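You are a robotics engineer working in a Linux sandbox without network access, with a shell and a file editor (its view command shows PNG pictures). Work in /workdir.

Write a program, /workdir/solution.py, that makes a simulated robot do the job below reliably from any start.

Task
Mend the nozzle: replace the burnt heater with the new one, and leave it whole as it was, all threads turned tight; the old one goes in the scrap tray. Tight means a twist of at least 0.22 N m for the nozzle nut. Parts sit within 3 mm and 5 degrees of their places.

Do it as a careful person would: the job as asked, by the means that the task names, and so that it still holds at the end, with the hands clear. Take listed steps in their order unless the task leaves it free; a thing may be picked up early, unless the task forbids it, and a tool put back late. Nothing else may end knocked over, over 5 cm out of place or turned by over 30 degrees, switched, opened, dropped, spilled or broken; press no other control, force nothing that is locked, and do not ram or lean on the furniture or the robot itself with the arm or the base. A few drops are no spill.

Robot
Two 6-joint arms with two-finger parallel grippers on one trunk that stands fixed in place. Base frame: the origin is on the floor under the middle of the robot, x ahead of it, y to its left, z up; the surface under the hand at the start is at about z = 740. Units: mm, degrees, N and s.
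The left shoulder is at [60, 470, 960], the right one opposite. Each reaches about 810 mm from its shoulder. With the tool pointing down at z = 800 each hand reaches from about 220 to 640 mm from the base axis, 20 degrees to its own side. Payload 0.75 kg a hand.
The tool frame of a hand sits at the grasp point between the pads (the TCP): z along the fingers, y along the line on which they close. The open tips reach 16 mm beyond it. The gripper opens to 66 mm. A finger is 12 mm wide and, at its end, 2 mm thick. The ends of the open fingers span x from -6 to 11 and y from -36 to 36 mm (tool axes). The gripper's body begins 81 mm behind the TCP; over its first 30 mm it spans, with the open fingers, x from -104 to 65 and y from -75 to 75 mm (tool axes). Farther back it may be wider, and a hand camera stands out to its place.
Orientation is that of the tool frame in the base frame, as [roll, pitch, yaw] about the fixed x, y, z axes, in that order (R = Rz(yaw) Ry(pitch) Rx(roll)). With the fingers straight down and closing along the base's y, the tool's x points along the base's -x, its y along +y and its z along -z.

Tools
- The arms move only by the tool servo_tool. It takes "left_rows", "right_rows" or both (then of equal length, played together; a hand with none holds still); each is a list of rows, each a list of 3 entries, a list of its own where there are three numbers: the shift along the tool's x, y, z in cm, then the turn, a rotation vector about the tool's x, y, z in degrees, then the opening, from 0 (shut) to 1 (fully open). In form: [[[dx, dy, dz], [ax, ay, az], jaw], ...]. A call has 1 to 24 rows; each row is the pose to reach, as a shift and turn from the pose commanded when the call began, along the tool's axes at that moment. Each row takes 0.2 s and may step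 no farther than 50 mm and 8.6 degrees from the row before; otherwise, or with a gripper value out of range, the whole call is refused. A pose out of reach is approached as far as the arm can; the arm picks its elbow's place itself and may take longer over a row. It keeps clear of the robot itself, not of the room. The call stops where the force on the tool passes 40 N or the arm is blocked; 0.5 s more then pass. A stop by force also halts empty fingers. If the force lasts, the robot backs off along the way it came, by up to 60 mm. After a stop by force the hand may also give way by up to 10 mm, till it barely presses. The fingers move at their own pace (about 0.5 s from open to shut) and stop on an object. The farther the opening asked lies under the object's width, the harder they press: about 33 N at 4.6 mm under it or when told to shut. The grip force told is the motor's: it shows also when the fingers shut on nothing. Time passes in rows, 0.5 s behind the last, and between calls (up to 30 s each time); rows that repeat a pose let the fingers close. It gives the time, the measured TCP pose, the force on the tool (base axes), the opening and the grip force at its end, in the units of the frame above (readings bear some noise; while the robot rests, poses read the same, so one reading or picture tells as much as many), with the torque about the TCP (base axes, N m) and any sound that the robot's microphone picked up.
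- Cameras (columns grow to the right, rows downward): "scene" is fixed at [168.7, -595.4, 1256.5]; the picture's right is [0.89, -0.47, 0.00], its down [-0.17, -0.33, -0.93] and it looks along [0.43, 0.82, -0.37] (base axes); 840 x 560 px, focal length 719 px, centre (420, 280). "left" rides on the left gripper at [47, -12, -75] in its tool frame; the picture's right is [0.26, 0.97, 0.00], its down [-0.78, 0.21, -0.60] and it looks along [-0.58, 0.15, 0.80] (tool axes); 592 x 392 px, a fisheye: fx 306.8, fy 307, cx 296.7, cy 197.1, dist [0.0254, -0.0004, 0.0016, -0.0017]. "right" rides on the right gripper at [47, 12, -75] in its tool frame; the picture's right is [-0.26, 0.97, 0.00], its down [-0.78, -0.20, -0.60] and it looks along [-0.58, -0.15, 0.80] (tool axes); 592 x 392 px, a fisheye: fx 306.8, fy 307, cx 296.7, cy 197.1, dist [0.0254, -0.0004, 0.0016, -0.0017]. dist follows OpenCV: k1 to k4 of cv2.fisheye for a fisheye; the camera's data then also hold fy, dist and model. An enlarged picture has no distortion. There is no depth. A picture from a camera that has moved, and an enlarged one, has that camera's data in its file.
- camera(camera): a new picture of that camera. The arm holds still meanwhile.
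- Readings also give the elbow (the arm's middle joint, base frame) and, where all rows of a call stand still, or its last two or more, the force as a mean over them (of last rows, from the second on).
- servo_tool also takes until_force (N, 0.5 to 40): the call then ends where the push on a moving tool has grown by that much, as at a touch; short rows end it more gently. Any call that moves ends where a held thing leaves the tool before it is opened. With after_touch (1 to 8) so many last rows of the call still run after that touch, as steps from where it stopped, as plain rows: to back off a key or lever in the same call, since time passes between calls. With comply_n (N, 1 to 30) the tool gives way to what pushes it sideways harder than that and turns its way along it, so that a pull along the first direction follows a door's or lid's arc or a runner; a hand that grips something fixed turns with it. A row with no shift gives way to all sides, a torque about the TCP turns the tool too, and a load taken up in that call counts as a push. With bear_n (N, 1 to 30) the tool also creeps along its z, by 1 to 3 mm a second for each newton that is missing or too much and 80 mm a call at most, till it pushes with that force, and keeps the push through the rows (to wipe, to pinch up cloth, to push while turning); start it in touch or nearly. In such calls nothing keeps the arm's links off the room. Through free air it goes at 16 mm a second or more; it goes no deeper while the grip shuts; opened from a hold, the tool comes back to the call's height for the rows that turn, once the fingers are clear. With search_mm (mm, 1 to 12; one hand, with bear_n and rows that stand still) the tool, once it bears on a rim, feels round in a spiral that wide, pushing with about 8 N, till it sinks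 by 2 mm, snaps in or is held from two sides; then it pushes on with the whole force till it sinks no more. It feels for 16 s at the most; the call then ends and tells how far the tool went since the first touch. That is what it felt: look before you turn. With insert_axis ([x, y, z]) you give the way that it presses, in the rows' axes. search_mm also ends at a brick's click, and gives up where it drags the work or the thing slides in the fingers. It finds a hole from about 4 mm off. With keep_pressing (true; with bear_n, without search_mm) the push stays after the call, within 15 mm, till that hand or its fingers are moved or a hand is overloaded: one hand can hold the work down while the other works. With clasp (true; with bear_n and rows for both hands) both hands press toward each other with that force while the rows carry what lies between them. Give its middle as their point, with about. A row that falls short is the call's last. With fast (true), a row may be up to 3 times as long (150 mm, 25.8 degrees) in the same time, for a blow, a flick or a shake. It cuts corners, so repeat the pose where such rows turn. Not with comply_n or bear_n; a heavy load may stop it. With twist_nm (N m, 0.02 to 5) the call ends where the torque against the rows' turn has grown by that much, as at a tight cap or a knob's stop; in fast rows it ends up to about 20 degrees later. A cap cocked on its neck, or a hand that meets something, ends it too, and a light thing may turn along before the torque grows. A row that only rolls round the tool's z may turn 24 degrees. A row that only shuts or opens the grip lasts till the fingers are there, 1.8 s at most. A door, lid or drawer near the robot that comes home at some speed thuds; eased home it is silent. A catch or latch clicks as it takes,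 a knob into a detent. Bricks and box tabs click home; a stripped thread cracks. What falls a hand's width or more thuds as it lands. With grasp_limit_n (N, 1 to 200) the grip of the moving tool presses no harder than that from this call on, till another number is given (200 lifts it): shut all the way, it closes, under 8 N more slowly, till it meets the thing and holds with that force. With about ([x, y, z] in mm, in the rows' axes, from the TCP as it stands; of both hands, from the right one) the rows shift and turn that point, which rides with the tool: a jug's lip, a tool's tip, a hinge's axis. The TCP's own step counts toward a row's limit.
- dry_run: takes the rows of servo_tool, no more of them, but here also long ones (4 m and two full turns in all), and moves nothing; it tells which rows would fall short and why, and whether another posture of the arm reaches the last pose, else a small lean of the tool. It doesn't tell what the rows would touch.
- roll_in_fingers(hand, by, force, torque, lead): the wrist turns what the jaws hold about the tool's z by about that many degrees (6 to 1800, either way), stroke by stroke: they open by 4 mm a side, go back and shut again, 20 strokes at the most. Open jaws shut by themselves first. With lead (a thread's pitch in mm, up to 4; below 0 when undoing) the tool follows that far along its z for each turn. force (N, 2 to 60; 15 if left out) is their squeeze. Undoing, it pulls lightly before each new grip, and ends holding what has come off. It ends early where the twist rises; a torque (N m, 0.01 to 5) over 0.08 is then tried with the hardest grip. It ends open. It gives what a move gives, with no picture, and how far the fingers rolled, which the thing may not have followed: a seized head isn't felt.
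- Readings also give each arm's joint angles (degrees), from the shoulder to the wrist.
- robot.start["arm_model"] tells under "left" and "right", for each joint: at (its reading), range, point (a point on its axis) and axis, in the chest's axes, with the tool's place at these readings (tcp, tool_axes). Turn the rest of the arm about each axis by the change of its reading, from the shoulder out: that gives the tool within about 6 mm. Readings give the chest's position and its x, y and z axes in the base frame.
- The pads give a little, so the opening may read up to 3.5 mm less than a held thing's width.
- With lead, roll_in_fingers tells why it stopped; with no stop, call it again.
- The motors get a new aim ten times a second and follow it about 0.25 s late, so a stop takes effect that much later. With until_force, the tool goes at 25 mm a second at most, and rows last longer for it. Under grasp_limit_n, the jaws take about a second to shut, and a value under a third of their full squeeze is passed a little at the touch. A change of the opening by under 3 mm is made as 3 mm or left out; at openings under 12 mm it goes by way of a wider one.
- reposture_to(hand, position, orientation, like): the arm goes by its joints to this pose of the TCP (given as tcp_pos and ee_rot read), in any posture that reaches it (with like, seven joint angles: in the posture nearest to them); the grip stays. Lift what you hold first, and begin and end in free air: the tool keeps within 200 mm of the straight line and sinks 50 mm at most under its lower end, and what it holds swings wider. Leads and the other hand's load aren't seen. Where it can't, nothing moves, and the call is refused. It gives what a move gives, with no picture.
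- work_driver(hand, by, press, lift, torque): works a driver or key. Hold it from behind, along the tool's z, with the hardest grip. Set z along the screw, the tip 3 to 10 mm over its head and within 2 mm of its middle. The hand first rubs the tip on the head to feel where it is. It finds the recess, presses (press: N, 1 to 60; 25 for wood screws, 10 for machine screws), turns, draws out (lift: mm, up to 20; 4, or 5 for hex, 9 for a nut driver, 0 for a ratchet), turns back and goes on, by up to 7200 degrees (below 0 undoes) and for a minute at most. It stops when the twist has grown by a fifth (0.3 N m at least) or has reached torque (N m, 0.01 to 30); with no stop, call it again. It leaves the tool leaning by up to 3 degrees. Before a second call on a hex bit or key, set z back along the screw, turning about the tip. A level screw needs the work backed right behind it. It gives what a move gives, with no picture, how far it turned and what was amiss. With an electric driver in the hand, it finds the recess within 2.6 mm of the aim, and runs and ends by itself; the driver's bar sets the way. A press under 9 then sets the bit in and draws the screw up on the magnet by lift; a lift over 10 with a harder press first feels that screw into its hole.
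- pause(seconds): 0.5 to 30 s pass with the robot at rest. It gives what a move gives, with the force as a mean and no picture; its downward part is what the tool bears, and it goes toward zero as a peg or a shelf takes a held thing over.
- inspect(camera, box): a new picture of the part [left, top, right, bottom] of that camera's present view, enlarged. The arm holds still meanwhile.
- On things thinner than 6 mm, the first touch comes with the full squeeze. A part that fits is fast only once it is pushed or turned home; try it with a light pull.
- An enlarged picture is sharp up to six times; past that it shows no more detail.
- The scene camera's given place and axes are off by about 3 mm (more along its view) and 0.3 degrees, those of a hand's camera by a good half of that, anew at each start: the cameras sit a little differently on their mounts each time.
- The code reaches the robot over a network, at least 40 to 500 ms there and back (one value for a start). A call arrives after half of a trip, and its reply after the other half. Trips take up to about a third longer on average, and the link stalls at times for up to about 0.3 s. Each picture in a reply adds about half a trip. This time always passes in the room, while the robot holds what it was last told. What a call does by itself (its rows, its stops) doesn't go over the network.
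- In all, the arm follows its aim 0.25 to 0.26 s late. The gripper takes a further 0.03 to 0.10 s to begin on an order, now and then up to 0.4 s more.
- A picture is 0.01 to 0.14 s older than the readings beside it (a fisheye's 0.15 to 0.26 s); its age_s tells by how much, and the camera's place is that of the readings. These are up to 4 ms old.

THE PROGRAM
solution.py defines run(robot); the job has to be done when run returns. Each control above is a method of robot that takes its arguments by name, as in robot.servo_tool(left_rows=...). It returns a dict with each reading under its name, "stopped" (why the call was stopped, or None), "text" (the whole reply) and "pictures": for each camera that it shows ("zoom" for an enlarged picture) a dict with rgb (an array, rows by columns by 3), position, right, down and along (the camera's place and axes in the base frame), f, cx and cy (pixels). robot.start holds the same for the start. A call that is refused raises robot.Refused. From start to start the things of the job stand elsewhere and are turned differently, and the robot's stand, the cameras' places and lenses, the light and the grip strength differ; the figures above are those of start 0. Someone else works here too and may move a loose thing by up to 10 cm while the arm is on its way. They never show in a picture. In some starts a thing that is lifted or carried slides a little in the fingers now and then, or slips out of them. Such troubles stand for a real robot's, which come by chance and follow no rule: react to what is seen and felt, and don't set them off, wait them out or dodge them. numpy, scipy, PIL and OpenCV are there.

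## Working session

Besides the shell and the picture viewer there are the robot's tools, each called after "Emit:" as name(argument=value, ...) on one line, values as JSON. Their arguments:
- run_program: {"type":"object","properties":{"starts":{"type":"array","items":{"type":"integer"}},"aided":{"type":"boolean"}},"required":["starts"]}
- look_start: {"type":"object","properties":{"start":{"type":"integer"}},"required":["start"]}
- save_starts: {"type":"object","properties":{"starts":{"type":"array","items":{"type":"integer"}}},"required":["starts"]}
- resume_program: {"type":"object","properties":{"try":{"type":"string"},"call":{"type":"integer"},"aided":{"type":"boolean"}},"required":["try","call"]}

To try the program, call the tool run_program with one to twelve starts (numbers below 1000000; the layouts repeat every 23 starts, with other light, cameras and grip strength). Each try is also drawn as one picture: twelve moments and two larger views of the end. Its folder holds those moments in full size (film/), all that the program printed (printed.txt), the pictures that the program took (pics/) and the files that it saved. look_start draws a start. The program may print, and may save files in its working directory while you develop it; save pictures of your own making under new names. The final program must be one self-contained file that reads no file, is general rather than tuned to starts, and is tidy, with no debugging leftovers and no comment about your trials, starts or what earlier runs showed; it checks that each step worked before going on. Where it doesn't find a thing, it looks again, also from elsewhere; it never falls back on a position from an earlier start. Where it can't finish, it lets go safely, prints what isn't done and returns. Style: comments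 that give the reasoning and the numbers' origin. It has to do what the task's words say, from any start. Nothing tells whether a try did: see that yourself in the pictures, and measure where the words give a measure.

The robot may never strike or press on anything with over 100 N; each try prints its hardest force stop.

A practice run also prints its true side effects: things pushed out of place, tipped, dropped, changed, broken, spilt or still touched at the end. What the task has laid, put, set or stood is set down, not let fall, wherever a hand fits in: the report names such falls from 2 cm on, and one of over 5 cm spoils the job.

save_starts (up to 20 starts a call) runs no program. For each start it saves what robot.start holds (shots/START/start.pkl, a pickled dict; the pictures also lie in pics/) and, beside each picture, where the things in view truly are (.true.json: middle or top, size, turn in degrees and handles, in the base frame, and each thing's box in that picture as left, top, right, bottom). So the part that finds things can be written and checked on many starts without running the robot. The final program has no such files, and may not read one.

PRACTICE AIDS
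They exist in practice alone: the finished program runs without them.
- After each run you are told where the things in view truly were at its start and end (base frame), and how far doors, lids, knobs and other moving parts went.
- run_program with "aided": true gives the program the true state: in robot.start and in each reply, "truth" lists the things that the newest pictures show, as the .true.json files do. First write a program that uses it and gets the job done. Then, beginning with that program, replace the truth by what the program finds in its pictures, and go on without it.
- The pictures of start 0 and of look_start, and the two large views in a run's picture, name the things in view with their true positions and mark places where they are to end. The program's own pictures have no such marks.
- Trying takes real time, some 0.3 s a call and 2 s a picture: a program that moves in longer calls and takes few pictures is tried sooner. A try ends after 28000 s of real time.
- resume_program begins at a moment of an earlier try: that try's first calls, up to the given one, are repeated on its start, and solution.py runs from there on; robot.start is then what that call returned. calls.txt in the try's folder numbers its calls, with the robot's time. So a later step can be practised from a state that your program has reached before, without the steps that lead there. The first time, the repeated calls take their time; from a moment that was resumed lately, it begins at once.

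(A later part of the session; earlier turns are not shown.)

```bash
cd /workdir; cat src/c_arm.py
```

```text
# ---------------------------------------------------------------- arm

UPPER, FORE, HAND = 305.8, 300.0, 200.0  # link lengths from the arm model; HAND is wrist to TCP
REACH = 588.0  # shoulder to wrist; the robot stops following a little beyond this
# Joint ranges (waist, shoulder, elbow, forearm roll, wrist pitch, wrist roll) with some margin;
# the wrist pitch also keeps clear of the stretched wrist and of the hand meeting the forearm.
RANGE = np.array([[-120, -45, 20, -100, 15, -165], [120, 79, 150, 100, 106, 165]])
# Command minus reading for a joint that is falling (first row) or rising: friction and weight.
# The shoulder's 2.2 degrees are 20 mm at the hand.
LAG = np.array([[-0.1, -1.6, -0.35, -0.16, -0.3, -0.1], [0.14, 0.5, 0.4, 0.12, 0.15, 0.2]])
STILL = np.array([0.02, 0.07, 0.04, 0.05, 0.05, 0.2])  # joint steps too small to be worth making
DOWN = np.diag([-1.0, 1.0, -1.0])  # fingers down, camera on the -x side
FULL_OPENING = 66.0


def hand_turn(heading, tilt):
    """Fingers down, then leaning by `tilt` toward the compass heading; the camera is behind them."""
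    return turn(Z, heading) @ DOWN @ turn(Y, -tilt)


def finger_hulls(opening):
    """Both fingers in the tool frame, as wedges traced from the hand camera's pictures."""
    sections = ((17, -3, 9, 4), (-45, -12, 28, 26), (-62, -14, 34, 32))  # z, x from, x to, thickness
    return [np.array([(x, side * (opening / 2 + y), z) for z, low, high, thick in sections
                      for x in (low, high) for y in (0, thick)], float) for side in (1, -1)]


# The gripper's body as the description gives it, the camera, and the way up to the wrist.
HAND_HULL = np.array([(x, y, z) for x in np.linspace(-104, 65, 8) for y in np.linspace(-75, 75, 7) for z in (-81, -111)]
                     + [(47 + x, y, -70) for x in (-20, 20) for y in (-32, 0, 32)]
                     + [(x, y, z) for x in (-55, 0, 55) for y in (-45, 0, 45) for z in (-140, -170, -200, -230)], float)


def eased(count):
    """Shares of a way for `count` rows, starting and ending gently."""
    return (1 - np.cos(np.pi * np.arange(1, count + 1) / count)) / 2


def row_count(a, b, pace):
    """Rows for an eased move whose fastest row goes `pace` mm or a sixth as many degrees."""
    return max(1, int(np.ceil(1.57 * max(np.linalg.norm(b.p - a.p), 6 * np.linalg.norm(rotvec(b.R @ a.R.T))) / pace)))


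class Arm:
    """One arm with its gripper and camera.

    reading is the pose that the motors report, pose the true one as last calibrated, and
    command the pose last asked for, from which the robot counts the rows of a call.
    """

    def __init__(self, robot, side):
        self.robot, self.side = robot, side
        self.shoulder = np.add(robot.start["chest position"], robot.start["arm_model"][side]["point"][1])
        self.error = Pose(np.zeros(3))  # true against read pose, in axes that turn with the waist
        self.calibrated = False
        self.jaw, self.held = 1.0, None
        self.note(robot.start)
        self.command = self.reading
        self.lens = Camera(robot.start["pictures"][side]).moved(self.reading.inverse())

    def note(self, reply):
        rotation = Rotation.from_euler("xyz", reply[self.side + "_ee_rot"], degrees=True)
        self.reading = Pose(reply[self.side + "_tcp_pos"], rotation.as_matrix())
        self.opening = reply[self.side + "_opening"]
        self.twist = self.reading.axis @ reply[self.side + "_torque"]

    # Geometry

    def joints(self, pose):
        wrist = pose.p - HAND * pose.axis - self.shoulder
        bend = np.arccos(np.clip((wrist @ wrist - UPPER ** 2 - FORE ** 2) / (2 * UPPER * FORE), -1, 1))
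        lean = (np.arctan2(np.hypot(wrist[0], wrist[1]), wrist[2])
                - np.arctan2(FORE * np.sin(bend), UPPER + FORE * np.cos(bend)))
        m = (turn(Z, bearing(wrist)) @ turn(Y, np.degrees(lean + bend))).T @ pose.R
        return np.r_[bearing(wrist), np.degrees([lean, bend, np.arctan2(m[1, 2], m[0, 2]), np.arccos(m[2, 2]),
                                                 np.arctan2(m[2, 1], -m[2, 0])])]

    def pose_at(self, joints):
        pose = Pose(self.shoulder)
        for angle, axis, length in zip(joints, (Z, Y, Y, Z, Y, Z), (0, UPPER, FORE, 0, HAND, 0)):
            pose = pose @ Pose(np.zeros(3), turn(axis, angle)) @ Pose(length * Z)
        return pose

    def heading(self, point):
        return bearing(point - self.shoulder)

    def as_true(self, pose):
        waist = turn(Z, self.heading(pose.p))
        return Pose(pose.p + waist @ self.error.p, waist @ self.error.R @ waist.T @ pose.R)

    def as_read(self, pose):
        waist = turn(Z, self.heading(pose.p - turn(Z, self.heading(pose.p)) @ self.error.p))
        return Pose(pose.p - waist @ self.error.p, waist @ self.error.R.T @ waist.T @ pose.R)

    @property
    def pose(self):
        return self.as_true(self.reading)

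    def correct(self, motion):
        """Take it that the hand truly is where this motion brings its supposed pose."""
        true, waist = motion @ self.pose, turn(Z, self.heading(self.reading.p))
        self.error = Pose(waist.T @ (true.p - self.reading.p), waist.T @ true.R @ self.reading.R.T @ waist)
        self.calibrated = True

    def stretch(self, pose):
        return np.linalg.norm(pose.p - HAND * pose.axis - self.shoulder)

    def reaches(self, pose, spare):
        """Whether the arm gets to a pose with so many millimetres, and a fifth as many degrees, to spare."""
        read = self.as_read(pose)
        joints = self.joints(read)
        return min(REACH - self.stretch(read), *5 * (joints - RANGE[0]), *5 * (RANGE[1] - joints)) > spare

    def aim(self, pose):
        """Joint angles for a true pose; beyond its reach the hand leans outward as far as it must."""
        read = self.as_read(pose)
        across = turn(Z, self.heading(read.p)) @ -Y
        for _ in range(200):
            if self.stretch(read) < REACH:
                return self.joints(read)
            read = read.turned(turn(across, 0.2), read.p)
        raise Trouble("a pose is out of reach")

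    def fingers(self):
        return [self.pose(hull) for hull in finger_hulls(self.opening)]

    def load(self):
        """The held part where it is in the room."""
        return Body(self.held.shape, self.pose @ self.held.pose)

    def holds(self):
        """Whether the opening fits the held part.  The pads give, so it reads about 1 mm under the width."""
        return self.held is not None and abs(self.opening - (2 * self.held.shape.radius - 1)) < 2.5

    # Motion

    def call(self, rows, end, **options):
        """Play rows that end at the command `end`; returns why they were stopped, if they were."""
        try:
            reply = self.robot.servo_tool(**{self.side + "_rows": rows}, **options)
        except self.robot.Refused as refusal:
            raise Trouble(f"the {self.side} arm refused a move: {refusal}") from refusal
        self.note(reply)
        self.command = end
        if reply["stopped"]:  # the robot has put its command back to about where the hand got
            self.command = self.reading
        return reply["stopped"]

    def send(self, commands):
        steps = [self.command]
        for pose in commands:  # no row may go over 50 mm or 8.6 degrees
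            last, count = steps[-1], row_count(steps[-1], pose, 75)
            steps += [last.towards(pose, (k + 1) / count) for k in range(count)]
        for first in range(1, len(steps), 24):
            part = steps[first:first + 24]
            shifts = [self.command.inverse() @ pose for pose in part]
            stopped = self.call([[(s.p / 10).tolist(), rotvec(s.R).tolist(), self.jaw] for s in shifts], part[-1])
            if stopped:
                raise Trouble(f"the {self.side} arm was stopped: {stopped}")

    def lags(self, joints):
        """The farther out the wrist is, the more the shoulder has to lift and the more the arm sags."""
        out = np.sin(np.radians([joints[1], joints[1] + joints[2]])) @ [UPPER, FORE]
        lag = LAG + np.interp(out, [460, 530], [0, 1]) * np.array([0, -0.5, 0.42, 0, -0.3, 0])
        lag[0, 1] += np.interp(out, [300, 400, 520], [0.5, 0, -0.55])
        return lag

    def follow(self, aims):
        """Run through joint angles, each joint led by the lag that belongs to its direction."""
        at = self.joints(self.reading)
        lag, commands = self.joints(self.command) - at, []
        for aim in aims:
            moving = np.abs(aim - at) > STILL
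            lag = np.where(moving, np.where(aim > at, *self.lags(aim)[::-1]), lag)
            if not commands:  # take up the friction first, so that all joints start together
                commands.append(at + lag)
            at = np.where(moving, aim, at)
            commands.append(at + lag)
        self.send([self.pose_at(joints) for joints in commands + commands[-1:]])

    def line(self, start, goal, pace):
        return [self.aim(start.towards(goal, share)) for share in eased(row_count(start, goal, pace))]

    def move(self, *goals, pace=18.0):
        """Go through true poses in straight lines."""
        self.follow([aim for a, b in zip((self.pose, *goals), goals) for aim in self.line(a, b, pace)])

    def settle(self, goal, within):
        """Come down on a pose till the hand is within so many millimetres of it sideways.

        Most of a miss is chance, so the hand mainly tries again; only what the tries have
        in common is offset, soonest in height.  The waist alone can be nudged reliably.
        """
        waist, misses, trim = turn(Z, self.heading(goal.p)), [], np.zeros(3)
        for _ in range(7):
            miss = waist.T @ (goal.p - self.pose.p)
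            if abs(miss[2]) < 2 and np.hypot(miss[0], miss[1]) < within:
                return
            if abs(miss[2]) < 2 and abs(miss[0]) < 0.8 * within:
                self.move(self.pose.shifted(miss[1] * waist @ Y))
                continue
            aim = goal.shifted(waist @ trim)
            self.move(*([aim] if miss[2] < -8 else [aim.shifted(10 * Z), aim]), pace=8)
            misses.append(waist.T @ (aim.p - self.pose.p))
            trim = np.sum(misses, axis=0) / (len(misses) + np.array([2, 2, 0.5]))

    def press(self, goal, depth):
        """Lower the hand to `depth` mm under a pose; how far above that pose it was held up.

        The soft arm pushes with about 0.8 N for each millimetre that it falls short.
        """
        self.move(goal.shifted(-depth * Z), pace=6)
        return self.pose.p[2] - goal.p[2]

    def relax(self):
        """Put the command in the middle of the friction, where the hand pushes on nothing."""
        at = self.joints(self.reading)
        self.send([self.pose_at(at + self.lags(at).mean(0))])

    def set_jaw(self, opening, **options):
        self.jaw = min(1.0, opening / FULL_OPENING)
        self.call([[[0, 0, 0], [0, 0, 0], self.jaw]] * 2, self.command, **options)

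    def roll(self, degrees, advance=0.0, pace=23.5, **options):
        """Turn the wrist alone, clockwise as seen from behind, and advance along the fingers.

        Returns why it was stopped, if it was.
        """
        count = int(np.ceil(abs(degrees) / pace))
        for first in range(0, count, 24):
            shares = np.arange(1, min(24, count - first) + 1) / count
            rows = [[[0, 0, advance / 10 * share], [0, 0, degrees * share], self.jaw] for share in shares]
            end = self.command @ Pose(advance * shares[-1] * Z, turn(Z, degrees * shares[-1]))
            stopped = self.call(rows, end, **options)
            if stopped:
                return stopped
        return None

    # Pictures

    def view(self, points=None, margin=0.0):
        """A picture by the hand's camera, enlarged to these points if any, with the fingers masked."""
        if points is None:
            picture = self.robot.camera(camera=self.side)["pictures"][self.side]
        else:
            box = self.lens.moved(self.pose).box(points, margin)
            picture = self.robot.inspect(camera=self.side, box=box)["pictures"]["zoom"]
        view = View(picture)
        self.reading = view.pose @ self.lens.pose.inverse()  # the joints may have crept since the last reply
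        return view.moved(self.pose @ self.reading.inverse()).masked(self.fingers())
```

```bash
cd /workdir; cat src/d_job.py
```

```text
# ---------------------------------------------------------------- the bench

LIKELY, SURE = 0.3, 0.48  # support for a closer look, and to trust a fit; right fits get 0.55 to 0.85
WHOLE = 0.6  # share of a loose part's outline that has to be in view
RESTING = ((20, 20, 0.3), (0.05, 0.05, 10))  # leeway of a thing that rests on the table
SEAT = {OLD_HEATER: RING_TOP, NEW_HEATER: RING_TOP, COVER: RING_TOP, NUT: NUT_FREE}
POST_TILT = 15  # lean of the hand at the post: enough for reach, little enough to see the base


def standing(shape, point):
    return Body(shape, Pose([point[0], point[1], TABLE]))


def lying(shape, point, direction):
    """A part on its side, its top toward a compass direction."""
    body = standing(shape, point).turned(turn(Z, direction) @ turn(Y, 90))
    return body.shifted((shape.radius - shape.height / 2) * Z)


def postures(shape, point):
    """The outlines that a thing at rest on the table can have."""
    if shape.round:
        return [standing(shape, point)] + [lying(shape, point, a) for a in range(0, 180, 15)]
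    return [standing(shape, point).turned(turn(Z, a)) for a in range(0, 180, 15)]


def is_upright(body):
    return body.pose.axis[2] > 0.95


def spread(a, b):
    """Distance of two points seen from above."""
    return np.linalg.norm((a - b)[:2])


class Bench:
    """What is known of the things on the table, and the ways to look at them and move among them."""

    def __init__(self, robot):
        self.robot = robot
        self.arms = [Arm(robot, "left"), Arm(robot, "right")]
        self.arm = None  # the one at work; the other rests
        self.scene_lens, self.scene_error = Camera(robot.start["pictures"]["scene"]), Pose(np.zeros(3))
        self.base = None  # pose of the nozzle's plate
        self.stack = {COVER: RING_TOP, OLD_HEATER: RING_TOP, NUT: NUT_SEAT}
        self.loose = {}
        self.last_place = {}  # where a hand last had or saw a thing
        self.rounds = 0  # of searching

    @property
    def nozzle(self):
        hidden = HEATERS if COVER in self.stack else ()
        return Body(nozzle_shape({s: z for s, z in self.stack.items() if s not in hidden}), self.base)

    def on_post(self, shape, height):
        return Body(shape, Pose(self.base(height * Z)))

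    def bodies(self, but=()):
        return ([self.nozzle] if self.base else []) + [b for s, b in self.loose.items() if s not in but]

    def nearest_arm(self, point):
        return min(self.arms, key=lambda arm: spread(arm.shoulder, point))

    # Moving

    def clearance(self, tool):
        """How near the hand at this pose, with its load, comes to the table and the known things."""
        hulls = [HAND_HULL, *finger_hulls(FULL_OPENING)] + ([self.arm.held.points()] if self.arm.held else [])
        points = tool(np.concatenate(hulls))
        return min([points[:, 2].min() - TABLE] + [body.distance(points).min() for body in self.bodies()])

    def travel(self, goal):
        """Go up, across by the joints and down, as high as the things on the way ask for.

        Longer ways are high enough for a load to clear unknown things as tall as the parts.
        """
        arm, start = self.arm, self.arm.pose
        if row_count(start, goal, 30) < 3:
            return arm.move(goal)
        lowest = TABLE + (140 if spread(start.p, goal.p) > 150 else 0)
        for height in np.clip(max(start.p[2], goal.p[2]), lowest, TABLE + 250) + np.arange(0, 260, 20):
            up, over = (pose.shifted(max(0, height - pose.p[2]) * Z) for pose in (start, goal))
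            first, last = arm.aim(up), arm.aim(over)
            count = max(row_count(up, over, 30), int(np.abs(last - first).max() / 4))
            across = [first + share * (last - first) for share in eased(count)]
            if all(self.clearance(arm.as_true(arm.pose_at(joints))) > 22 for joints in across):
                return arm.follow(arm.line(start, up, 30) + across + arm.line(over, goal, 30))
        raise Trouble("there is no free way for the hand")

    def rest(self):
        """Draw the hand back and up, clear of the work, the other arm and the scene camera's view."""
        heading = -62 * np.sign(self.arm.shoulder[1])
        self.travel(Pose(self.arm.shoulder + turn(Z, heading) @ [300, 0, 120], hand_turn(heading, 0)))

    def use(self, arm):
        if arm is not self.arm:
            self.rest()
            self.arm = arm
        if self.base and not arm.calibrated:
            self.view_nozzle()

    def stand_off(self, point, short, height, tilt):
        """Bring the hand to a look-out short of a point.  The farther it must stay, the more it leans."""
        heading, away = self.arm.heading(point), spread(point, self.arm.shoulder)
        radius = np.clip(away - short, 260, 500)
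        tilt = np.clip(tilt + np.degrees(np.arctan2(away - short - radius, height + 150)), -10, 25)
        place = self.arm.shoulder + turn(Z, heading) @ X * radius
        self.travel(Pose([*place[:2], TABLE + height], hand_turn(heading, tilt)))

    # Looking

    def scene(self, points=None, margin=0.0):
        """A picture by the scene camera, enlarged to these points if any."""
        if points is None:
            picture = self.robot.camera(camera="scene")["pictures"]["scene"]
        else:
            box = self.scene_lens.moved(self.scene_error).box(points, margin)
            picture = self.robot.inspect(camera="scene", box=box)["pictures"]["zoom"]
        return View(picture).moved(self.scene_error)

    def outlooks(self, around=None):
        """Bring one camera after another to bear on the table; yields the way to take its pictures.

        Each round begins a little elsewhere, so that what misled or hid behind a finger once doesn't again.
        """
        self.rounds += 1
        near = [] if around is None else [around + 70 * turn(Z, 50 * self.rounds + a) @ X for a in (0, 120, 240)]
        for place in near + [None] + [MIDDLE + [x, y, 0] for y in (120, -120, 400, -400) for x in (-80, 150)]:
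            if place is None:
                self.rest()
                yield self.scene
            else:
                if spread(place, self.arm.shoulder) > 680:
                    self.use(self.nearest_arm(place))
                self.stand_off(place, 60, 300, -10)
                yield self.arm.view

    def sight(self, look, body, slack, leeway, variants=()):
        """Fit a body that is within `slack` mm of its supposed place, in an enlarged picture."""
        view = look(body.points(), slack + 6)
        away = np.linalg.norm(body.middle - view.pose.p)
        nearer = [other for other in self.loose.values()
                  if other.shape not in (body.shape, TRAY) and np.linalg.norm(other.middle - view.pose.p) < away]
        if self.arm.held:
            nearer.append(self.arm.load())
        view = view.masked([hull for other in nearer for hull in other.hulls(1.5)])
        spacing = np.clip(slack / 6, 1.5, 4)
        guesses = sweep(view, [body, *variants], slack, spacing, 3 + len(variants) // 4)
        return view, *best_fit(view, guesses, spacing, leeway, WHOLE if body.shape.round else 0.3)

    def examine(self, look, body, slack):
        """Fit a loose thing; a cover or nut also the other way round, which its openings and groove tell."""
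        leeway = ((20, 20, 3), (2, 2, 10))
        turned = [body.turned(turn(Z, a)) for a in (-8, 8) if body.shape is TRAY or not is_upright(body)]
        view, seen, support = self.sight(look, body, slack, leeway, turned + [body.shifted(z * Z) for z in (-8, 8)])
        if seen and body.shape in (COVER, NUT):
            other, rating = best_fit(view, [seen.flipped()], 1.5, leeway, WHOLE)
            if rating > support:
                seen, support = other, rating
        return seen, support

    def find_nozzle(self):
        """The round stem is found first, whatever the plate's turn; then the plate."""
        whole = nozzle_shape({COVER: RING_TOP, NUT: NUT_SEAT})
        for look in self.outlooks():
            view = look()
            stems = sweep(view, [standing(Shape("stem", whole.solids[2:]), MIDDLE)], 450, 5)
            guesses = [best for stem in stems for best in shortlist(
                view, [Body(whole, stem.pose).turned(turn(Z, a)) for a in range(-90, 90, 10)], grid(8, 4), 4, 1)]
            seen, support = best_fit(view, guesses, 3, RESTING if look == self.scene else (20, 6))
            if support > SURE:
                return Pose([*seen.pose.p[:2], TABLE], turn(Z, bearing(seen.pose.R @ X)))
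        raise Trouble("the nozzle was not found")

    def search(self, look, shape):
        """Look for a loose thing: each patch of its size and colour is enlarged, and the best fit must be sure."""
        known = [hull for body in self.bodies([shape, TRAY]) for hull in body.hulls(1.5)[body.shape.name == "nozzle":]]
        view, finds = look().masked(known), []
        for place in view.patches(shape):
            if not view.masked([hull for seen, support in finds if support > SURE for hull in seen.hulls(4)]).shows(view.project(place)):
                continue
            first, *others = postures(shape, place)
            slack = max(0.1 * np.linalg.norm(place - view.pose.p), 0.6 * shape.radius)
            _, rough, support = self.sight(lambda *box: look(*box).masked(known), first, slack, RESTING, others)
            if support > LIKELY:
                finds.append(self.examine(look, rough, 8))
        seen, support = max(finds, key=lambda find: find[1], default=(None, 0.0))
        if support > (SURE if shape.round else LIKELY):
            self.loose[shape] = seen
        return shape in self.loose

    def find_on_post(self, shape, low, high):
        """Enter a part in the stack if it shows on the post with its foot between these heights."""
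        part = self.on_post(shape, low)
        view = self.arm.view(np.r_[part.points(), self.on_post(shape, high).points()], 6)
        guesses = shortlist(view, [part.shifted(z * Z) for z in np.arange(0, high - low + 1, 1.5)], grid(1.5, 1.5), 1.5, 4)
        seen, support = best_fit(view, guesses, 1.5, ((0.3, 0.3, 10), 0.3))
        self.stack.pop(shape, None)
        self.last_place[shape] = part.middle
        if support > SURE - 0.06:  # the post fills the opening, so fewer edges match
            self.stack[shape] = seen.pose.p[2] - TABLE
        note("on post", shape.name, self.stack.get(shape))
        return shape in self.stack

    def locate(self, shape):
        """Where a thing is; a missing one is searched for."""
        if shape not in self.stack and shape not in self.loose:
            last = self.last_place.get(shape)
            if last is not None and spread(last, self.base.p) < 60:
                self.view_nozzle()
                self.find_on_post(shape, SEAT[shape] - 6, COLLAR_TOP + 2)
            if shape not in self.stack and not any(self.search(look, shape) for look in self.outlooks(last)):
                raise Missing(f"the {shape.name} was not found")
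        return self.on_post(shape, self.stack[shape]) if shape in self.stack else self.loose[shape]

    def view_nozzle(self):
        self.stand_off(self.base.p, 75, 215, POST_TILT)
        self.calibrate()

    def calibrate(self, close=False):
        """Look at the nozzle and put any difference down to the arm's readings.

        close: the hand has moved little since the last look, so only its position is corrected.
        """
        arm, nozzle = self.arm, self.nozzle
        tries = [(4, (3, 0.05))] * close + [(6, (5, 0.5)), (16, (20, 2))] * arm.calibrated + [(55, (20, 8))]
        for slack, leeway in tries:
            variants = [nozzle.shifted(z * Z).turned(turn(Z, a)) for z in (-14, 0, 14) for a in (-4, 0, 4) if slack > 20]
            _, seen, support = self.sight(arm.view, nozzle, slack, leeway, variants)
            if support > LIKELY and slack > 20:  # a first rough fit is followed by a sharper picture
                _, seen, support = self.sight(arm.view, seen, 6, leeway)
            if support > SURE:
                return arm.correct(nozzle.pose @ seen.pose.inverse())
        raise Trouble("the hand's camera does not show the nozzle as it should be")

    def measure_load(self):
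        """See how the part sits in the fingers: it may have slid along the pads or swung between them."""
        arm = self.arm
        load, tool = arm.load(), arm.pose
        if not arm.holds():
            raise Trouble(f"the fingers are {arm.opening:.0f} mm apart and don't hold the {load.shape.name}")
        for reach, swings in ((15, range(-12, 13, 3)), (30, range(-45, 46, 3))):
            view = arm.view(load.points(), reach - 4)
            swung = [Body(load.shape, load.pose.turned(turn(tool.R @ Y, a), tool.p)) for a in swings]
            slides = grid(reach, reach / 12, tool.R @ X, tool.axis)
            # The camera's mount is up to 2 mm off, so even a centred part can show to one side.
            guesses = [guess for y in (-1.6, 0, 1.6) for guess in shortlist(view, swung, slides + y * tool.R @ Y, reach / 12, 2)]
            seen, support = best_fit(view, [load] + guesses, 1.2, (5, 5))
            if support > SURE:
                arm.held = Body(load.shape, arm.pose.inverse() @ seen.pose)
                return
        raise Trouble(f"the {load.shape.name} does not show in the fingers as it should")

    def spots(self, shape, middle):
        """Bare places on the table round a point, the handiest first.  The fingers hide some, so it may take several looks."""
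        def cost(place):  # near its shoulder an arm works with a stretched wrist and lands less surely
            return spread(place, middle) + 2 * max(0, 400 - spread(place, self.nearest_arm(place).shoulder))

        places = middle + grid(200, 25)
        room = np.min([body.distance(places + 5 * Z) for body in self.bodies([shape])], axis=0)
        unseen, bare = sorted(places[room > 70], key=cost), []
        for _ in range(4):
            if unseen and len(bare) < 15:
                self.stand_off(unseen[0], 60, 300, -10)
                view = self.arm.view().masked(self.arm.load().hulls(3) if self.arm.held else [])
                bare += [place for place in unseen if view.is_bare(place, 42)]
                unseen = [place for place in unseen[1:] if not view.shows(view.project(place + grid(30, 30))).all()]
        return sorted({tuple(place): place for place in bare}.values(), key=cost)
```

```bash
cd /workdir; cat src/e_steps.py
```

```text
# ---------------------------------------------------------------- moving the parts

GRIP_HEIGHT = {NUT: 21.0, COVER: 43.0, NEW_HEATER: 40.0, OLD_HEATER: 40.0}  # the tips reach 17 mm lower
APPROACH = 75.0  # from this far back along the fingers the camera sees all of a part
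OVER_TIP = TIP_TOP + 14
CLEARANCE = 10.0
MARGINS = (CLEARANCE, 2.0, -9.0)  # where there is no such room, the fingers may come closer, at last even touch
# Heights of its foot at which a part meets a wider step of the nozzle.  The cover's second one
# is where its narrow top, 64 mm over its foot, meets the thread.
NARROWS = {NEW_HEATER: (THREAD_TOP, POST_TOP), COVER: (RING_TOP + NEW_HEATER.height, THREAD_TOP - 64),
           NUT: (COLLAR_TOP, THREAD_TOP)}
# Offsets (outward, sideways) for tries at such a step.  Pressing drives the hand outward, so inward comes first.
PECKS = ((-0.2, 0), (-0.9, 0), (-0.2, 1), (-0.2, -1), (0.8, 0), (-1.8, 0), (-1, 1.6), (-1, -1.6), (1, 1.4), (1, -1.4))


def backed(tool, distance=APPROACH):
    return tool.shifted(-distance * tool.axis)


def across(heading):
    """The level line on which the fingers close when the hand faces a compass heading."""
    return turn(Z, heading) @ Y


def tool_for(body, held, line):
    """The tool pose that puts a held part at a body's place, with the fingers closing about along a line."""
    axis = body.pose.axis
    level = swing(held.pose.axis, axis)
    now, wanted = np.cross(level @ Y, axis), np.cross(line, axis)
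    level = turn(axis, np.degrees(np.arctan2(np.cross(now, wanted) @ axis, now @ wanted))) @ level
    return Pose(body.pose.p - level @ held.pose.p, level)


def gripped(shape, tilt):
    """A standing part in the tool frame, as a hand that leans by `tilt` takes it."""
    return Body(shape, Pose(GRIP_HEIGHT[shape] * Z, hand_turn(0, tilt)).inverse())


def grips(body, steepest):
    """Ways to take a part, the best first.

    The gripper's body lets the hand lean by about 50 degrees near the table.  So a grip at about
    45 degrees to a part's axis can set a lying one up or lay an upturned one down, and a grip
    across the axis can turn a lying one round.  These grips use the fingers' ends, to clear the table.
    """
    shape = body.shape
    if is_upright(body):
        return [gripped(shape, tilt) for tilt in [*range(POST_TILT, steepest + 1, 10), 0, -15] if steepest > POST_TILT or tilt > 0]
    tilts = (-42, 50, 90, -90, 70, -70, 110, -110) * bool(body.pose.axis[2] > -0.7) + (-132, 140, 130)
    return [Body(shape, backed(Pose(shape.height * (0.5 + 0.15 * np.cos(np.radians(tilt))) * Z, hand_turn(0, tilt)), 10).inverse())
            for tilt in tilts]


def open_for(shape):
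    return 2 * shape.radius + 22


Carry = collections.namedtuple("Carry", "arm body grip line goal")


class Handling(Bench):
    """Taking, carrying and putting down the round parts."""

    # Planning

    @property
    def yard(self):
        """Where parts are put down meanwhile: between the nozzle and its arm."""
        return self.base.p - 150 * turn(Z, self.nearest_arm(self.base.p).heading(self.base.p)) @ X

    def is_on_post(self, body):
        return spread(body.middle, self.base.p) < 8

    def is_in_tray(self, body):
        return TRAY in self.loose and (np.abs(self.loose[TRAY].pose.inverse()(body.middle)[:2]) < TRAY.solids[0].half - 10).all()

    def rise(self, body):
        """How far a part goes straight up from its place before it is free."""
        return TABLE + OVER_TIP - body.pose.p[2] if self.is_on_post(body) else 45

    def has_room(self, tool, body, margin):
        """Whether the hand keeps clear; the fingers may enter what the part stands on or in."""
        fingers, hand = tool(np.concatenate(finger_hulls(open_for(body.shape)))), tool(HAND_HULL)
        for other in self.bodies([body.shape]):
            own = self.is_in_tray(body) if other.shape is TRAY else other.shape.name == "nozzle" and self.is_on_post(body)
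            if other.distance(hand).min() < max(margin, 2) or (not own and other.distance(fingers).min() < margin):
                return False
        under_part = body.points()[:, 2].min() - fingers[:, 2].min()
        return hand[:, 2].min() > TABLE + max(margin, 2) and under_part < 4.5 - margin / 2

    def line_for(self, arm, body, held, margin):
        """A line for the fingers to close on, so that the hand can hold a part at this place, come, go and lift it; or None."""
        axis = body.pose.axis
        if abs(axis[2]) < 0.7:  # a line that slopes by more would have the lower finger on the table
            lines = [turn(axis, spin) @ across(bearing(axis) + half) for spin in (0, 10, -10, 20, -20) for half in (0, 180)]
        else:
            turns = (0, 15, -15, 30, -30, 50, -50, 75, -75, 100, -100, 130, -130)
            lines = [across(arm.heading(body.middle) + a) for a in turns[:5 if self.is_on_post(body) else None]]
        for line in lines:
            tool = tool_for(body, held, line)
            poses = (tool, tool.shifted(self.rise(body) * Z), backed(tool))
            if all(arm.reaches(pose, max(0, margin - 2)) and self.has_room(pose, body, margin) for pose in poses):
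                return line
        return None

    def plan(self, body, goals, margin=CLEARANCE, suits=lambda goal: True):
        """One carry to the first goal that suits and allows it, with the best grip; or None."""
        if not goals or (self.is_on_post(goals[0]) and not is_upright(body)):
            return None
        ends = [body, body.flipped()] if body.shape in HEATERS and not is_upright(body) else [body]
        arms = [self.nearest_arm(self.base.p)] if self.is_on_post(goals[0]) else sorted(self.arms, key=lambda arm: arm is not self.arm)
        for grip in grips(body, POST_TILT if self.is_on_post(goals[0]) else 35 if self.is_on_post(body) else 55):
            for arm, start in itertools.product(arms, ends):
                line = self.line_for(arm, start, grip, margin)
                for goal in [] if line is None else goals:
                    if self.line_for(arm, goal, grip, CLEARANCE) is not None and suits(goal):
                        return Carry(arm, start, grip, line, goal)
        return None

    def next_carry(self, body, goals):
        """A carry to a goal, or else to a place and posture from which the goals are nearer."""
        direct = self.plan(body, goals)
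        if direct:
            return direct
        shape, between_arms = body.shape, self.base.p * [1, 0.3, 1] - 130 * X
        spots = self.spots(shape, self.yard)[:40] + self.spots(shape, between_arms)[:40]
        stood = [standing(shape, spot) for spot in spots]
        laid = [lying(shape, spot, a) for spot in spots[::4] for a in range(0, 360, 30) if not is_upright(body)]
        leads_to_goal = functools.cache(lambda place: self.plan(place, goals))
        leads_to_standing = functools.cache(lambda place: self.plan(place, stood[::4], CLEARANCE, leads_to_goal))
        for margin in MARGINS:
            carry = (self.plan(body, goals, margin) or self.plan(body, stood, margin, leads_to_goal)
                     or self.plan(body, laid, margin, leads_to_standing))
            if carry:
                return carry
        raise Trouble(f"the {shape.name} is out of reach")

    # Doing

    def confirm(self, body, slack):
        """A loose thing as the hand's camera shows it now."""
        self.loose.pop(body.shape, None)
        seen, support = self.examine(self.arm.view, body, slack)
        if support < (SURE if body.shape.round else LIKELY):
            raise Trouble(f"the {body.shape.name} is not where it was")
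        self.loose[body.shape], self.last_place[body.shape] = seen, seen.middle
        if seen.pose.axis @ body.pose.axis < 0.9:
            raise Trouble(f"the {body.shape.name} lies another way round")
        return seen

    def take(self, body, grip, line):
        arm, shape = self.arm, body.shape
        arm.jaw = 1.0
        self.travel(backed(tool_for(body, grip, line)))
        if self.is_on_post(body):
            self.calibrate()
        else:  # it may have been moved, so the last look comes just before the fingers pass its top
            body = self.confirm(body, 30)
            arm.jaw = open_for(shape) / FULL_OPENING
            arm.move(backed(tool_for(body, grip, line), 52))
            body = self.confirm(body, 8)
        arm.settle(tool_for(body, grip, line), 1.2)
        self.stack.pop(shape, None)
        self.loose.pop(shape, None)
        arm.held = Body(shape, arm.pose.inverse() @ body.pose)
        arm.set_jaw(0, grasp_limit_n=200)
        if not arm.holds():
            raise Trouble(f"the fingers closed to {arm.opening:.0f} mm and missed the {shape.name}")
        self.lift(self.rise(body))

    def lift(self, rise):
        """Go straight up, a short way first, so that a part that is still fast isn't tugged at."""
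        arm, start = self.arm, self.arm.pose
        arm.move(start.shifted(16 * Z), pace=8)
        if arm.pose.p[2] < start.p[2] + 3:
            self.let_go()
            raise Trouble("the part does not come up")
        arm.move(start.shifted(max(rise, 16) * Z), pace=14)
        self.measure_load()
        if self.is_on_post(arm.load()) and self.rise(arm.load()) > 8:  # it slid and is still round the tip
            arm.move(arm.pose.shifted(self.rise(arm.load()) * Z), pace=14)

    def let_go(self):
        """Open without a jerk and back off along the fingers; returns the part where it was left."""
        arm = self.arm
        arm.relax()
        left, arm.held = arm.load(), None
        self.last_place[left.shape] = left.middle
        arm.set_jaw(open_for(left.shape) - 4)
        arm.move(backed(arm.pose))
        arm.set_jaw(FULL_OPENING)
        return left

    def aim_at(self, goal):
        for margin in MARGINS:
            line = self.line_for(self.arm, goal, self.arm.held, margin)
            if line is not None:
                return line
        raise Trouble(f"as the {goal.shape.name} sits in the fingers, the hand can't bring it there")

    def stand(self, place):
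        """Set the held part down by touch."""
        arm, line, into_tray = self.arm, self.aim_at(place), self.is_in_tray(place)
        self.travel(tool_for(place.shifted(55 * Z), arm.held, line))
        self.measure_load()
        if into_tray:
            tray = self.loose[TRAY]
            place = place.shifted((self.confirm(tray, 25).middle - tray.middle) * [1, 1, 0])
        tool = tool_for(place, arm.held, line)
        arm.move(tool.shifted(45 * Z), tool.shifted(14 * Z), pace=10)
        if arm.pose.p[2] > tool.p[2] + 24:
            raise Trouble(f"something is in the way of the {place.shape.name}")
        if not any(arm.press(tool, depth) > 4 - depth for depth in (6, 12, 18, 24)):
            raise Trouble(f"the {place.shape.name} did not meet the table")
        self.confirm(place.shifted(self.let_go().middle - place.middle), 20)
        if into_tray:
            self.confirm(self.loose[TRAY], 25)

    def thread_on(self, seat):
        """Lower the held part over the post, with a fresh aim before each narrow place."""
        arm, shape, line = self.arm, seat.shape, self.aim_at(seat)

        def at(height, offset=(0, 0)):
            return tool_for(self.on_post(shape, height).shifted(offset[0] * np.cross(line, Z) + offset[1] * line), arm.held, line)

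        self.travel(at(OVER_TIP + 4))
        self.measure_load()
        self.calibrate()
        arm.settle(at(TIP_TOP + 3), 1.5)
        for level in NARROWS[shape]:
            for offset in PECKS:
                if abs(arm.load().pose.p[2] - TABLE - level - 5) > 3:
                    arm.move(at(level + 5), pace=8)
                self.measure_load()
                self.calibrate(close=True)
                arm.settle(at(level + 4, offset), 0.6)
                short = arm.press(at(level, offset), 9)
                note("peck", shape.name, level, offset, short, arm.load().pose.p - self.base.p)
                if short < -3:
                    break
            else:
                raise Trouble(f"the {shape.name} does not go over the post")
        if arm.pose.p[2] > at(SEAT[shape] + 16).p[2]:
            arm.move(at(SEAT[shape] + 10), pace=10)
        for depth in (7, 14):
            short = arm.press(at(SEAT[shape]), depth)
            note("seat", short)
            if short < 2.5:
                break
        self.let_go()
        self.stack[shape] = SEAT[shape]
        self.calibrate()
        self.find_on_post(shape, SEAT[shape] - 6, SEAT[shape] + 24)

    def parking(self, shape):
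        return [standing(shape, spot) for spot in self.spots(shape, self.yard)[:15]]

    def recover(self):
        """Get the hand empty: after a mishap it may still hold a part, or have lost it."""
        arm = self.arm
        if arm.holds():
            arm.relax()
            arm.move(arm.pose.shifted(max(0, self.rise(arm.load())) * Z), pace=10)
            shape = arm.held.shape
            places = [place for upright in self.parking(shape)
                      for place in [upright] + [lying(shape, upright.middle, a) for a in range(0, 360, 45)]]
            place = next((place for margin in MARGINS for place in places
                          if self.line_for(arm, place, arm.held, margin) is not None), None)
            if place is None:
                raise Trouble(f"there is no place to set the {shape.name} down")
            self.stand(place)
        elif arm.held:
            self.let_go()

    def bring(self, shape, places, arrived):
        """Carry a part, in as many stages as it takes, till it is seen to have arrived at one of its places."""
        for _ in range(14):
            with another_try():
                self.recover()
                body = self.locate(shape)
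                if arrived(body):
                    return
                carry = self.next_carry(body, places(shape))
                note("bring", shape.name, carry.arm.side, "tilt", angle_between(carry.grip.pose.axis, -Z), "from", body.middle, body.pose.axis, "to", carry.goal.middle, carry.goal.pose.axis)
                self.use(carry.arm)
                self.take(carry.body, carry.grip, carry.line)
                if self.is_on_post(carry.goal):
                    self.thread_on(carry.goal)
                else:
                    self.stand(carry.goal)
        raise Trouble(f"the {shape.name} could not be brought to its place")


# ---------------------------------------------------------------- the job

STROKE = 150.0  # the wrist rolls between minus and plus this
LEAD = PITCH * 2 * STROKE / 360
TURNING_HEIGHT = 23.0  # over the nut's foot; the tips then stay 6 mm clear of the wider cover
# The wrist reads up to 0.08 N m with nothing to turn, which must not count toward the task's 0.22.
# The aim is nearly twice the task's figure; the fingers slip before they could do much more.
ENOUGH_TWIST, AIMED_TWIST = 0.22 + 0.08, 0.46


class Job(Handling):
    nut_shift = np.zeros(3)  # where the fingers feel the nut, against where the camera shows it

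    def survey(self):
        for self.arm in sorted(self.arms, key=lambda arm: abs(arm.pose.p[1])):
            self.rest()
        self.base = self.find_nozzle()
        for shape in (TRAY, NEW_HEATER):
            self.search(self.scene, shape)
        self.use(self.nearest_arm(self.base.p))
        # The arm knows its place better than the scene camera does, so the map is moved to suit it.
        shift = (self.arm.reading.p - self.arm.pose.p) * [1, 1, 0]
        self.base, self.scene_error = self.base.shifted(shift), Pose(shift)
        self.loose = {shape: body.shifted(shift) for shape, body in self.loose.items()}
        self.arm.correct(Pose(shift))
        for shape in (TRAY, NEW_HEATER):  # nothing is taken apart unless these are at hand
            self.last_place[shape] = self.locate(shape).middle

    def nut_tool(self, height):
        grip = Body(NUT, Pose(TURNING_HEIGHT * Z, DOWN).inverse())
        return tool_for(self.on_post(NUT, height).shifted(self.nut_shift), grip, across(self.arm.heading(self.base.p)))

    def feel_nut(self):
        """The shut fingers have drawn the soft arm to the nut's middle along their line; aim there from now on."""
        pose = self.arm.pose
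        line = pose.R @ Y * [1, 1, 0]
        self.nut_shift = np.clip(self.nut_shift + 0.8 * line * (line @ (pose.p - self.base.p - self.nut_shift)), -6, 6)

    def nut_height(self):
        """Look at the nut from just above it; the hand is then ready to come down on it."""
        self.use(self.nearest_arm(self.base.p))
        self.arm.jaw = 1.0
        self.travel(self.nut_tool(NUT_SEAT + 45))
        for _ in range(2):  # the nut is part of the yardstick, so a surprise asks for a second look
            supposed = self.stack[NUT]
            self.calibrate()
            if not self.find_on_post(NUT, NUT_SEAT - 4, NUT_FREE + 10):
                raise Trouble("the nut does not show on the nozzle")
            if abs(self.stack[NUT] - supposed) < 1:
                break
        return self.stack[NUT]

    def wind_to(self, angle):
        self.arm.set_jaw(2 * NUT.radius + 14)
        self.arm.roll(angle - self.arm.joints(self.arm.command)[5])

    def grip_nut(self, height, angle):
        """Centre the hand on the nut with the wrist at this angle, and shut it."""
        arm, tool, self.stack[NUT] = self.arm, self.nut_tool(height), height
        self.wind_to(angle)
        arm.settle(tool @ Pose(np.zeros(3), turn(Z, angle - arm.aim(tool)[5])), 1.0)
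        arm.set_jaw(0, grasp_limit_n=200)
        note("grip", arm.pose.p - self.base.p, arm.opening, self.nut_shift)
        if abs(arm.opening - (2 * NUT.radius - 1)) > 2.5:
            raise Trouble(f"the fingers closed to {arm.opening:.0f} mm, not on the nut")
        self.feel_nut()

    @contextlib.contextmanager
    def round_nut(self, height):
        """Have the fingers round the nut, and take them off it again whatever happens."""
        try:
            self.arm.settle(self.nut_tool(height + 6), 1.5)
            self.calibrate(close=True)
            yield
        finally:
            self.arm.relax()
            self.wind_to(0)
            self.arm.move(self.nut_tool(NUT_SEAT + 45))

    def unscrew(self):
        """Undo the thread's length and a turn more, and see that the nut has come up by as much."""
        for _ in range(6):
            with another_try():
                if not self.is_on_post(self.locate(NUT)):
                    return
                height = self.nut_height()
                if height > NUT_FREE - 1.5:
                    return
                with self.round_nut(height):
                    for stroke in range(round((THREAD_TURNS + 1) * PITCH / LEAD)):
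                        self.grip_nut(min(height + stroke * LEAD, NUT_FREE), STROKE)
                        self.arm.roll(-2 * STROKE, -LEAD)
                        self.feel_nut()
                        note("stroke", stroke, self.arm.pose.p - self.base.p, self.arm.opening, self.arm.twist)
        raise Trouble("the nut did not come undone")

    def tighten(self):
        """Turn on in small steps; the greatest twist that the nut has borne.

        The twist grows by about 0.02 N m a degree and scatters by 0.03, so two readings are averaged.
        """
        arm, most = self.arm, 0.0
        for _ in range(20):
            before = arm.twist
            arm.roll(1.5)
            note("tighten", arm.twist, arm.joints(arm.reading)[5], arm.joints(arm.command)[5], arm.pose.p - self.base.p, arm.opening)
            most = max(most, -(before + arm.twist) / 2)
            if most > AIMED_TWIST:
                break
        return most

    def run_down(self, height):
        """Screw the nut on till it resists, then tighten it, with a fresh grip if the fingers slip; the twist reached."""
        arm, twists = self.arm, []
        for stroke in range(10):
            self.grip_nut(max(height - stroke * LEAD, NUT_SEAT), -STROKE)
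            # At 40 degrees a second the wrist stops before the twist has grown much further.
            stopped = arm.roll(2 * STROKE - 30, LEAD, pace=8, twist_nm=0.14)
            self.feel_nut()
            note("stroke", stroke, arm.pose.p - self.base.p, arm.opening, arm.twist, arm.joints(arm.reading)[5], stopped)
            if stopped or -arm.twist > 0.15:
                twists.append(self.tighten())
                if twists[-1] > AIMED_TWIST or sum(twist > ENOUGH_TWIST for twist in twists) == 3:
                    break
        return max(twists, default=0.0)

    def screw(self):
        """Tighten the nut, and see that it is down on the cover and not just jammed."""
        twist = 0.0
        for _ in range(6):
            with another_try():
                self.fit(NUT)
                height = self.nut_height()
                if height < NUT_SEAT + 1.5 and twist > ENOUGH_TWIST:
                    return
                with self.round_nut(height):
                    twist = self.run_down(height)
        raise Trouble("the nut did not get tight")

    def take_off(self, shape):
        self.bring(shape, self.parking, lambda body: is_upright(body) and not self.is_on_post(body))

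    def scrap(self):
        def places(shape):
            tray = self.locate(TRAY).pose
            return [standing(shape, tray(place)).shifted(4 * Z) for place in sorted(grid(1, 1, 16 * X, 32 * Y), key=np.linalg.norm)]

        self.bring(OLD_HEATER, places, lambda body: self.locate(TRAY) and self.is_in_tray(body))

    def fit(self, shape):
        self.bring(shape, lambda _: [self.on_post(shape, SEAT[shape])], lambda _: self.stack.get(shape, np.inf) < SEAT[shape] + 2.5)

    def steps(self):
        return [("find the things", self.survey),
                ("unscrew the nut", self.unscrew),
                ("take the nut off", lambda: self.take_off(NUT)),
                ("take the cover off", lambda: self.take_off(COVER)),
                ("put the burnt heater in the tray", self.scrap),
                ("fit the new heater", lambda: self.fit(NEW_HEATER)),
                ("fit the cover", lambda: self.fit(COVER)),
                ("put the nut on", lambda: self.fit(NUT)),
                ("tighten the nut", self.screw)]


def run(robot):
    job = Job(robot)
    steps = job.steps()
    try:
        while steps:
            steps[0][1]()
            steps.pop(0)
        print("Done: the heater is replaced and the nut is tight.")
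    except Trouble as trouble:
        print(f"Stopped, since {trouble}. Not done: {'; '.join(name for name, _ in steps)}.")
    for last_act in (job.recover, job.rest):
        try:
            last_act()
        except Trouble as trouble:
            print(f"While clearing the hand, {trouble}.")
```

```bash
cd /workdir; ls dev runs; cat dev/hooks.py; cat dev/l.sh; cat dev/e9.py; cat dev/off.py; cat dev/lagfit.py; cat /tmp/t8.py
```

```text
dev:
build.sh
bundle.py
dbg.py
e1.py
e10.py
e11.py
e12.py
e2.py
e3.py
e4.py
e5.py
e6.py
e7.py
e8.py
e9.py
hooks.py
kin.py
l.sh
lagfit.py
lib0.py
lib1.py
mont.py
off.py
refit.py
slides.py
vis0.py

runs:
002_start0
003_start0
004_start0
005_start0
006_start0
007_start0
007_start5
007_start7
008_start0
009_start0
010_start0
010_start5
011_start0
011_start10
012_start0
012_start10
012_start2
012_start5
013_start0
013_start14
013_start2
013_start5
014_start1
014_start10
014_start13
014_start14
014_start17
014_start3
014_start7
014_start8
015_start1
015_start10
015_start11
015_start4
015_start6
015_start7
015_start8
015_start9
016_start11
016_start12
016_start15
016_start16
016_start18
016_start19
016_start2
016_start7
017_start7
018_start7


# ---- development hooks
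import sys, pickle, hashlib
from PIL import Image
np.set_printoptions(precision=2, suppress=True, linewidth=200)
_LOG = open('log.txt', 'w'); _S = dict(n=0, t=0.0, calls=0)
def _fmt(a): return ' '.join(f'{x:.2f}' if isinstance(x, (float, np.floating)) else str(x) for x in a)
def log(*a): _LOG.write(f"[{_S['t']:.0f}s #{_S['calls']}] " + _fmt(a) + '\n'); _LOG.flush()
def note(*a): log('NOTE', *a)
_best_fit = best_fit
def best_fit(view, guesses, slack, leeway, needed=0.3):
    body, support = _best_fit(view, guesses, slack, leeway, needed)
    _S['n'] += 1; who = sys._getframe(1).f_code.co_name + '<' + sys._getframe(2).f_code.co_name
    im = draw(view, [body]); cv2.putText(im, f"{_S['n']} {who} {support:.2f}", (4, 18), 0, .6, (255, 255, 0), 2)
    Image.fromarray(im).save(f"f{_S['n']:03d}.jpg", quality=88)
    if body is not None: log(f"fit f{_S['n']:03d}", who, body.shape.name, float(support), body.pose.p, 'axis', np.degrees(body.pose.axis[:2]), 'share', float(visible_outline(view, body)[3]))
    if body is not None: pickle.dump(dict(md5=hashlib.md5(view.rgb.tobytes()).hexdigest(), pose=(view.pose.p, view.pose.R), blind=cv2.imencode('.png', view.blind)[1], shape=body.shape.name, solids=[vars(x) for x in body.shape.solids], guesses=[(g.pose.p, g.pose.R) for g in guesses], slack=slack, leeway=leeway, needed=needed, who=who, result=(body.pose.p, body.pose.R, support)), open(f"f{_S['n']:03d}.pkl", 'wb'))
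    else: log(f"fit f{_S['n']:03d}", who, None)
    return body, support
_correct = Arm.correct
def correct(self, motion):
    a = self.pose; _correct(self, motion); w = turn(Z, -self.heading(a.p))
    log('  corrected by', w @ (self.pose.p - a.p), w @ rotvec(motion.R), 'error', self.error.p, rotvec(self.error.R))
Arm.correct = correct
_follow = Arm.follow; _DATA = open('lag.txt', 'w')
def follow(self, aims):
    at = self.joints(self.reading); way = np.zeros(6)
    for aim in aims:
        mv = np.abs(aim - at) > STILL; way = np.where(mv, np.sign(aim - at), way); at = np.where(mv, aim, at)
    _follow(self, aims); g = self.pose_at(aims[-1]); w = turn(Z, -self.heading(g.p)); q = self.joints(self.reading)
    who = sys._getframe(2).f_code.co_name + '<' + sys._getframe(3).f_code.co_name
    log('  follow', who, len(aims), 'at', self.pose.p, 'miss', w @ (g.p - self.reading.p), 'way', way.astype(int), 'lag', self.joints(self.command) - q)
    print(who, self.side, self.held.shape.name.replace(' ', '_') if self.held else '-', len(aims), *np.round(np.r_[q, way, self.joints(self.command) - q, w @ (g.p - self.reading.p)], 3), file=_DATA, flush=True)
Arm.follow = follow
_ml = Bench.measure_load
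def measure_load(self):
    arm = self.arm; a = arm.held; _ml(self); h = arm.held
    log('  held', h.pose(GRIP_HEIGHT[h.shape] * Z), 'axis', np.degrees(np.arcsin(h.pose.axis[:2])), 'was', a.pose(GRIP_HEIGHT[h.shape] * Z), np.degrees(np.arcsin(a.pose.axis[:2])), 'opening', arm.opening)
Bench.measure_load = measure_load
class _Spy:
    def __init__(s, robot): s._r = robot
    def __getattr__(s, k):
        f = getattr(s._r, k)
        if k in ('start', 'Refused'): return f
        def g(**kw):
            r = f(**kw); _S['calls'] += 1; _S['t'] = r.get('clock', _S['t'])
            if r.get('stopped'): log('STOPPED', r['stopped'], [l for l in r['text'].split('\n') if 'force' in l or 'opening' in l or 'sound' in l or 'heard' in l])
            elif any(w in r.get('text', '') for w in ('sound', 'heard', 'thud', 'click', 'crack', 'short')): log('TEXT', [l for l in r['text'].split('\n') if any(w in l for w in ('sound', 'heard', 'thud', 'click', 'crack', 'short'))])
            return r
        return g
_run = run
def run(robot):
    _run(_Spy(robot)); log('END')
#!/bin/bash
# brief log
grep -v "  follow\|  corrected" $1/log.txt | grep -v "fit f.*calibrate\|fit f.*measure_load" | cut -c1-${2:-200}


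def _drop(job, shape, k):
    """take a part and let it fall from the carrying height"""
    body = job.locate(shape); goals = job.parking(shape)[k % 5:]
    c = job.next_carry(body, goals); job.use(c.arm); job.take(c.body, c.grip, c.line)
    arm = job.arm; h = arm.heading(c.goal.middle)
    job.travel(Pose(c.goal.middle * [1, 1, 0] + [0, 0, TABLE + 205], hand_turn(h, 15 + 6 * (k % 3))))
    note('DROPPING at', arm.load().middle)
    arm.jaw = 1.0
    try: arm.move(arm.pose.shifted(turn(Z, 70 * k + 20) @ [40, 0, 0]), pace=25)
    except Trouble: pass
    arm.opening = 0
def _run(robot):
    job = Job(robot); job.survey()
    def tell():
        r = robot.camera(camera='scene'); t = r['truth']; t = t['things'] if isinstance(t, dict) else t
        note('TRUTH', [(x['name'], x['centre'], x.get('tilt')) for x in t if x['name'] in ('new heater', 'cover tube', 'nozzle nut')])
    def cycle(shape, k):
        try:
            _drop(job, shape, k); job.take_off(shape); note('RECOVERED', shape.name); tell()
        except Trouble as t: note('FAILED', t); job.recover()
    cycle(NEW_HEATER, 0)
    job.unscrew()
    for k in (1, 2): cycle(NUT, k)
    for k in (3, 4): cycle(COVER, k)
    job.rest()
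"""offline harness"""
import glob, pickle, json, sys
src = ''.join(open(f).read() for f in sorted(glob.glob('/workdir/src/[a-z]_*.py')))
def note(*a): print('NOTE', *a)
exec(compile(src, 'sol', 'exec'))
exec(open('/workdir/dev/dbg.py').read())
np.set_printoptions(precision=2, suppress=True, linewidth=200)
class Fake:
    class Refused(Exception): pass
    def __init__(s, n): s.start = pickle.load(open(f'/workdir/shots/{n}/start.pkl', 'rb'))
def mkjob(n, nozzle, yaw=0):
    job = Job(Fake(n)); job.base = Pose([*nozzle, TABLE], turn(Z, yaw)); job.arm = job.nearest_arm(job.base.p)
    job.loose[TRAY] = standing(TRAY, job.base.p + [70, -240, 0])
    return job
import sys,glob,numpy as np
np.set_printoptions(precision=2,suppress=True,linewidth=200)
R=[]
for d in sys.argv[1:]:
    for l in open(d+'/lag.txt'):
        p=l.split()
        if p[0].startswith(('press','lift','let_go')): continue
        R.append((d,p[0],p[1],p[2],int(p[3]),np.array(p[4:],float)))
A=np.array([r[5] for r in R]); q,way,lag,miss=A[:,:6],A[:,6:12],A[:,12:18],A[:,18:]
s=lambda a:np.sin(np.radians(a))
fore=s(q[:,1]+q[:,2]); hand=s(q[:,1]+q[:,2]+q[:,4]); up=s(q[:,1])
wr=305.8*up+300*fore; bend=q[:,2]
for j in range(6):
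    for w in (-1,1):
        m=way[:,j]==w; out=f'j{j} way {w} n {m.sum()} med {np.median(lag[m,j]):.2f} sd {lag[m,j].std():.2f} | by run '+str(np.array([np.median(lag[m&np.array([r[0]==d for r in R]),j]) for d in sys.argv[1:]]))
        print(out)
        if j in (1,2,4):
            for name,x,edges in (('wrist',wr,[0,280,340,400,450,500,530,560,620]),('bend',bend,[0,30,36,44,52,62,75,90,150])):
                print('    ',name,' '.join(f'{a}-{b}:{np.median(lag[k,j]):.2f}({lag[k,j].std():.2f},{k.sum()})' for a,b in zip(edges,edges[1:]) for k in [m&(x>=a)&(x<b)] if k.sum()>2))
import re, sys, numpy as np, glob
np.set_printoptions(precision=1, suppress=True, linewidth=200)
for d in sys.argv[1:]:
    segs=[[]]; 
    sides=[l.split()[1] for l in open(d+'/lag.txt')]; k=0
    for l in open(d+'/log.txt'):
        if 'STOPPED' in l and 'held thing' in l: segs.append([]); 
        m=re.search(r'  follow (\S+) .*miss \[([^\]]*)\]', l)
        if m:
            if not m[1].startswith('press'): segs[-1].append((sides[k], np.array(m[2].split(),float)))
            k+=1
    print(d)
    for i,s in enumerate(segs):
        for side in ('left','right'):
            a=np.array([v for t,v in s if t==side])
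            if len(a)>3: print('   seg',i,side,len(a),'median',np.median(a,0),'sd',a.std(0))
```

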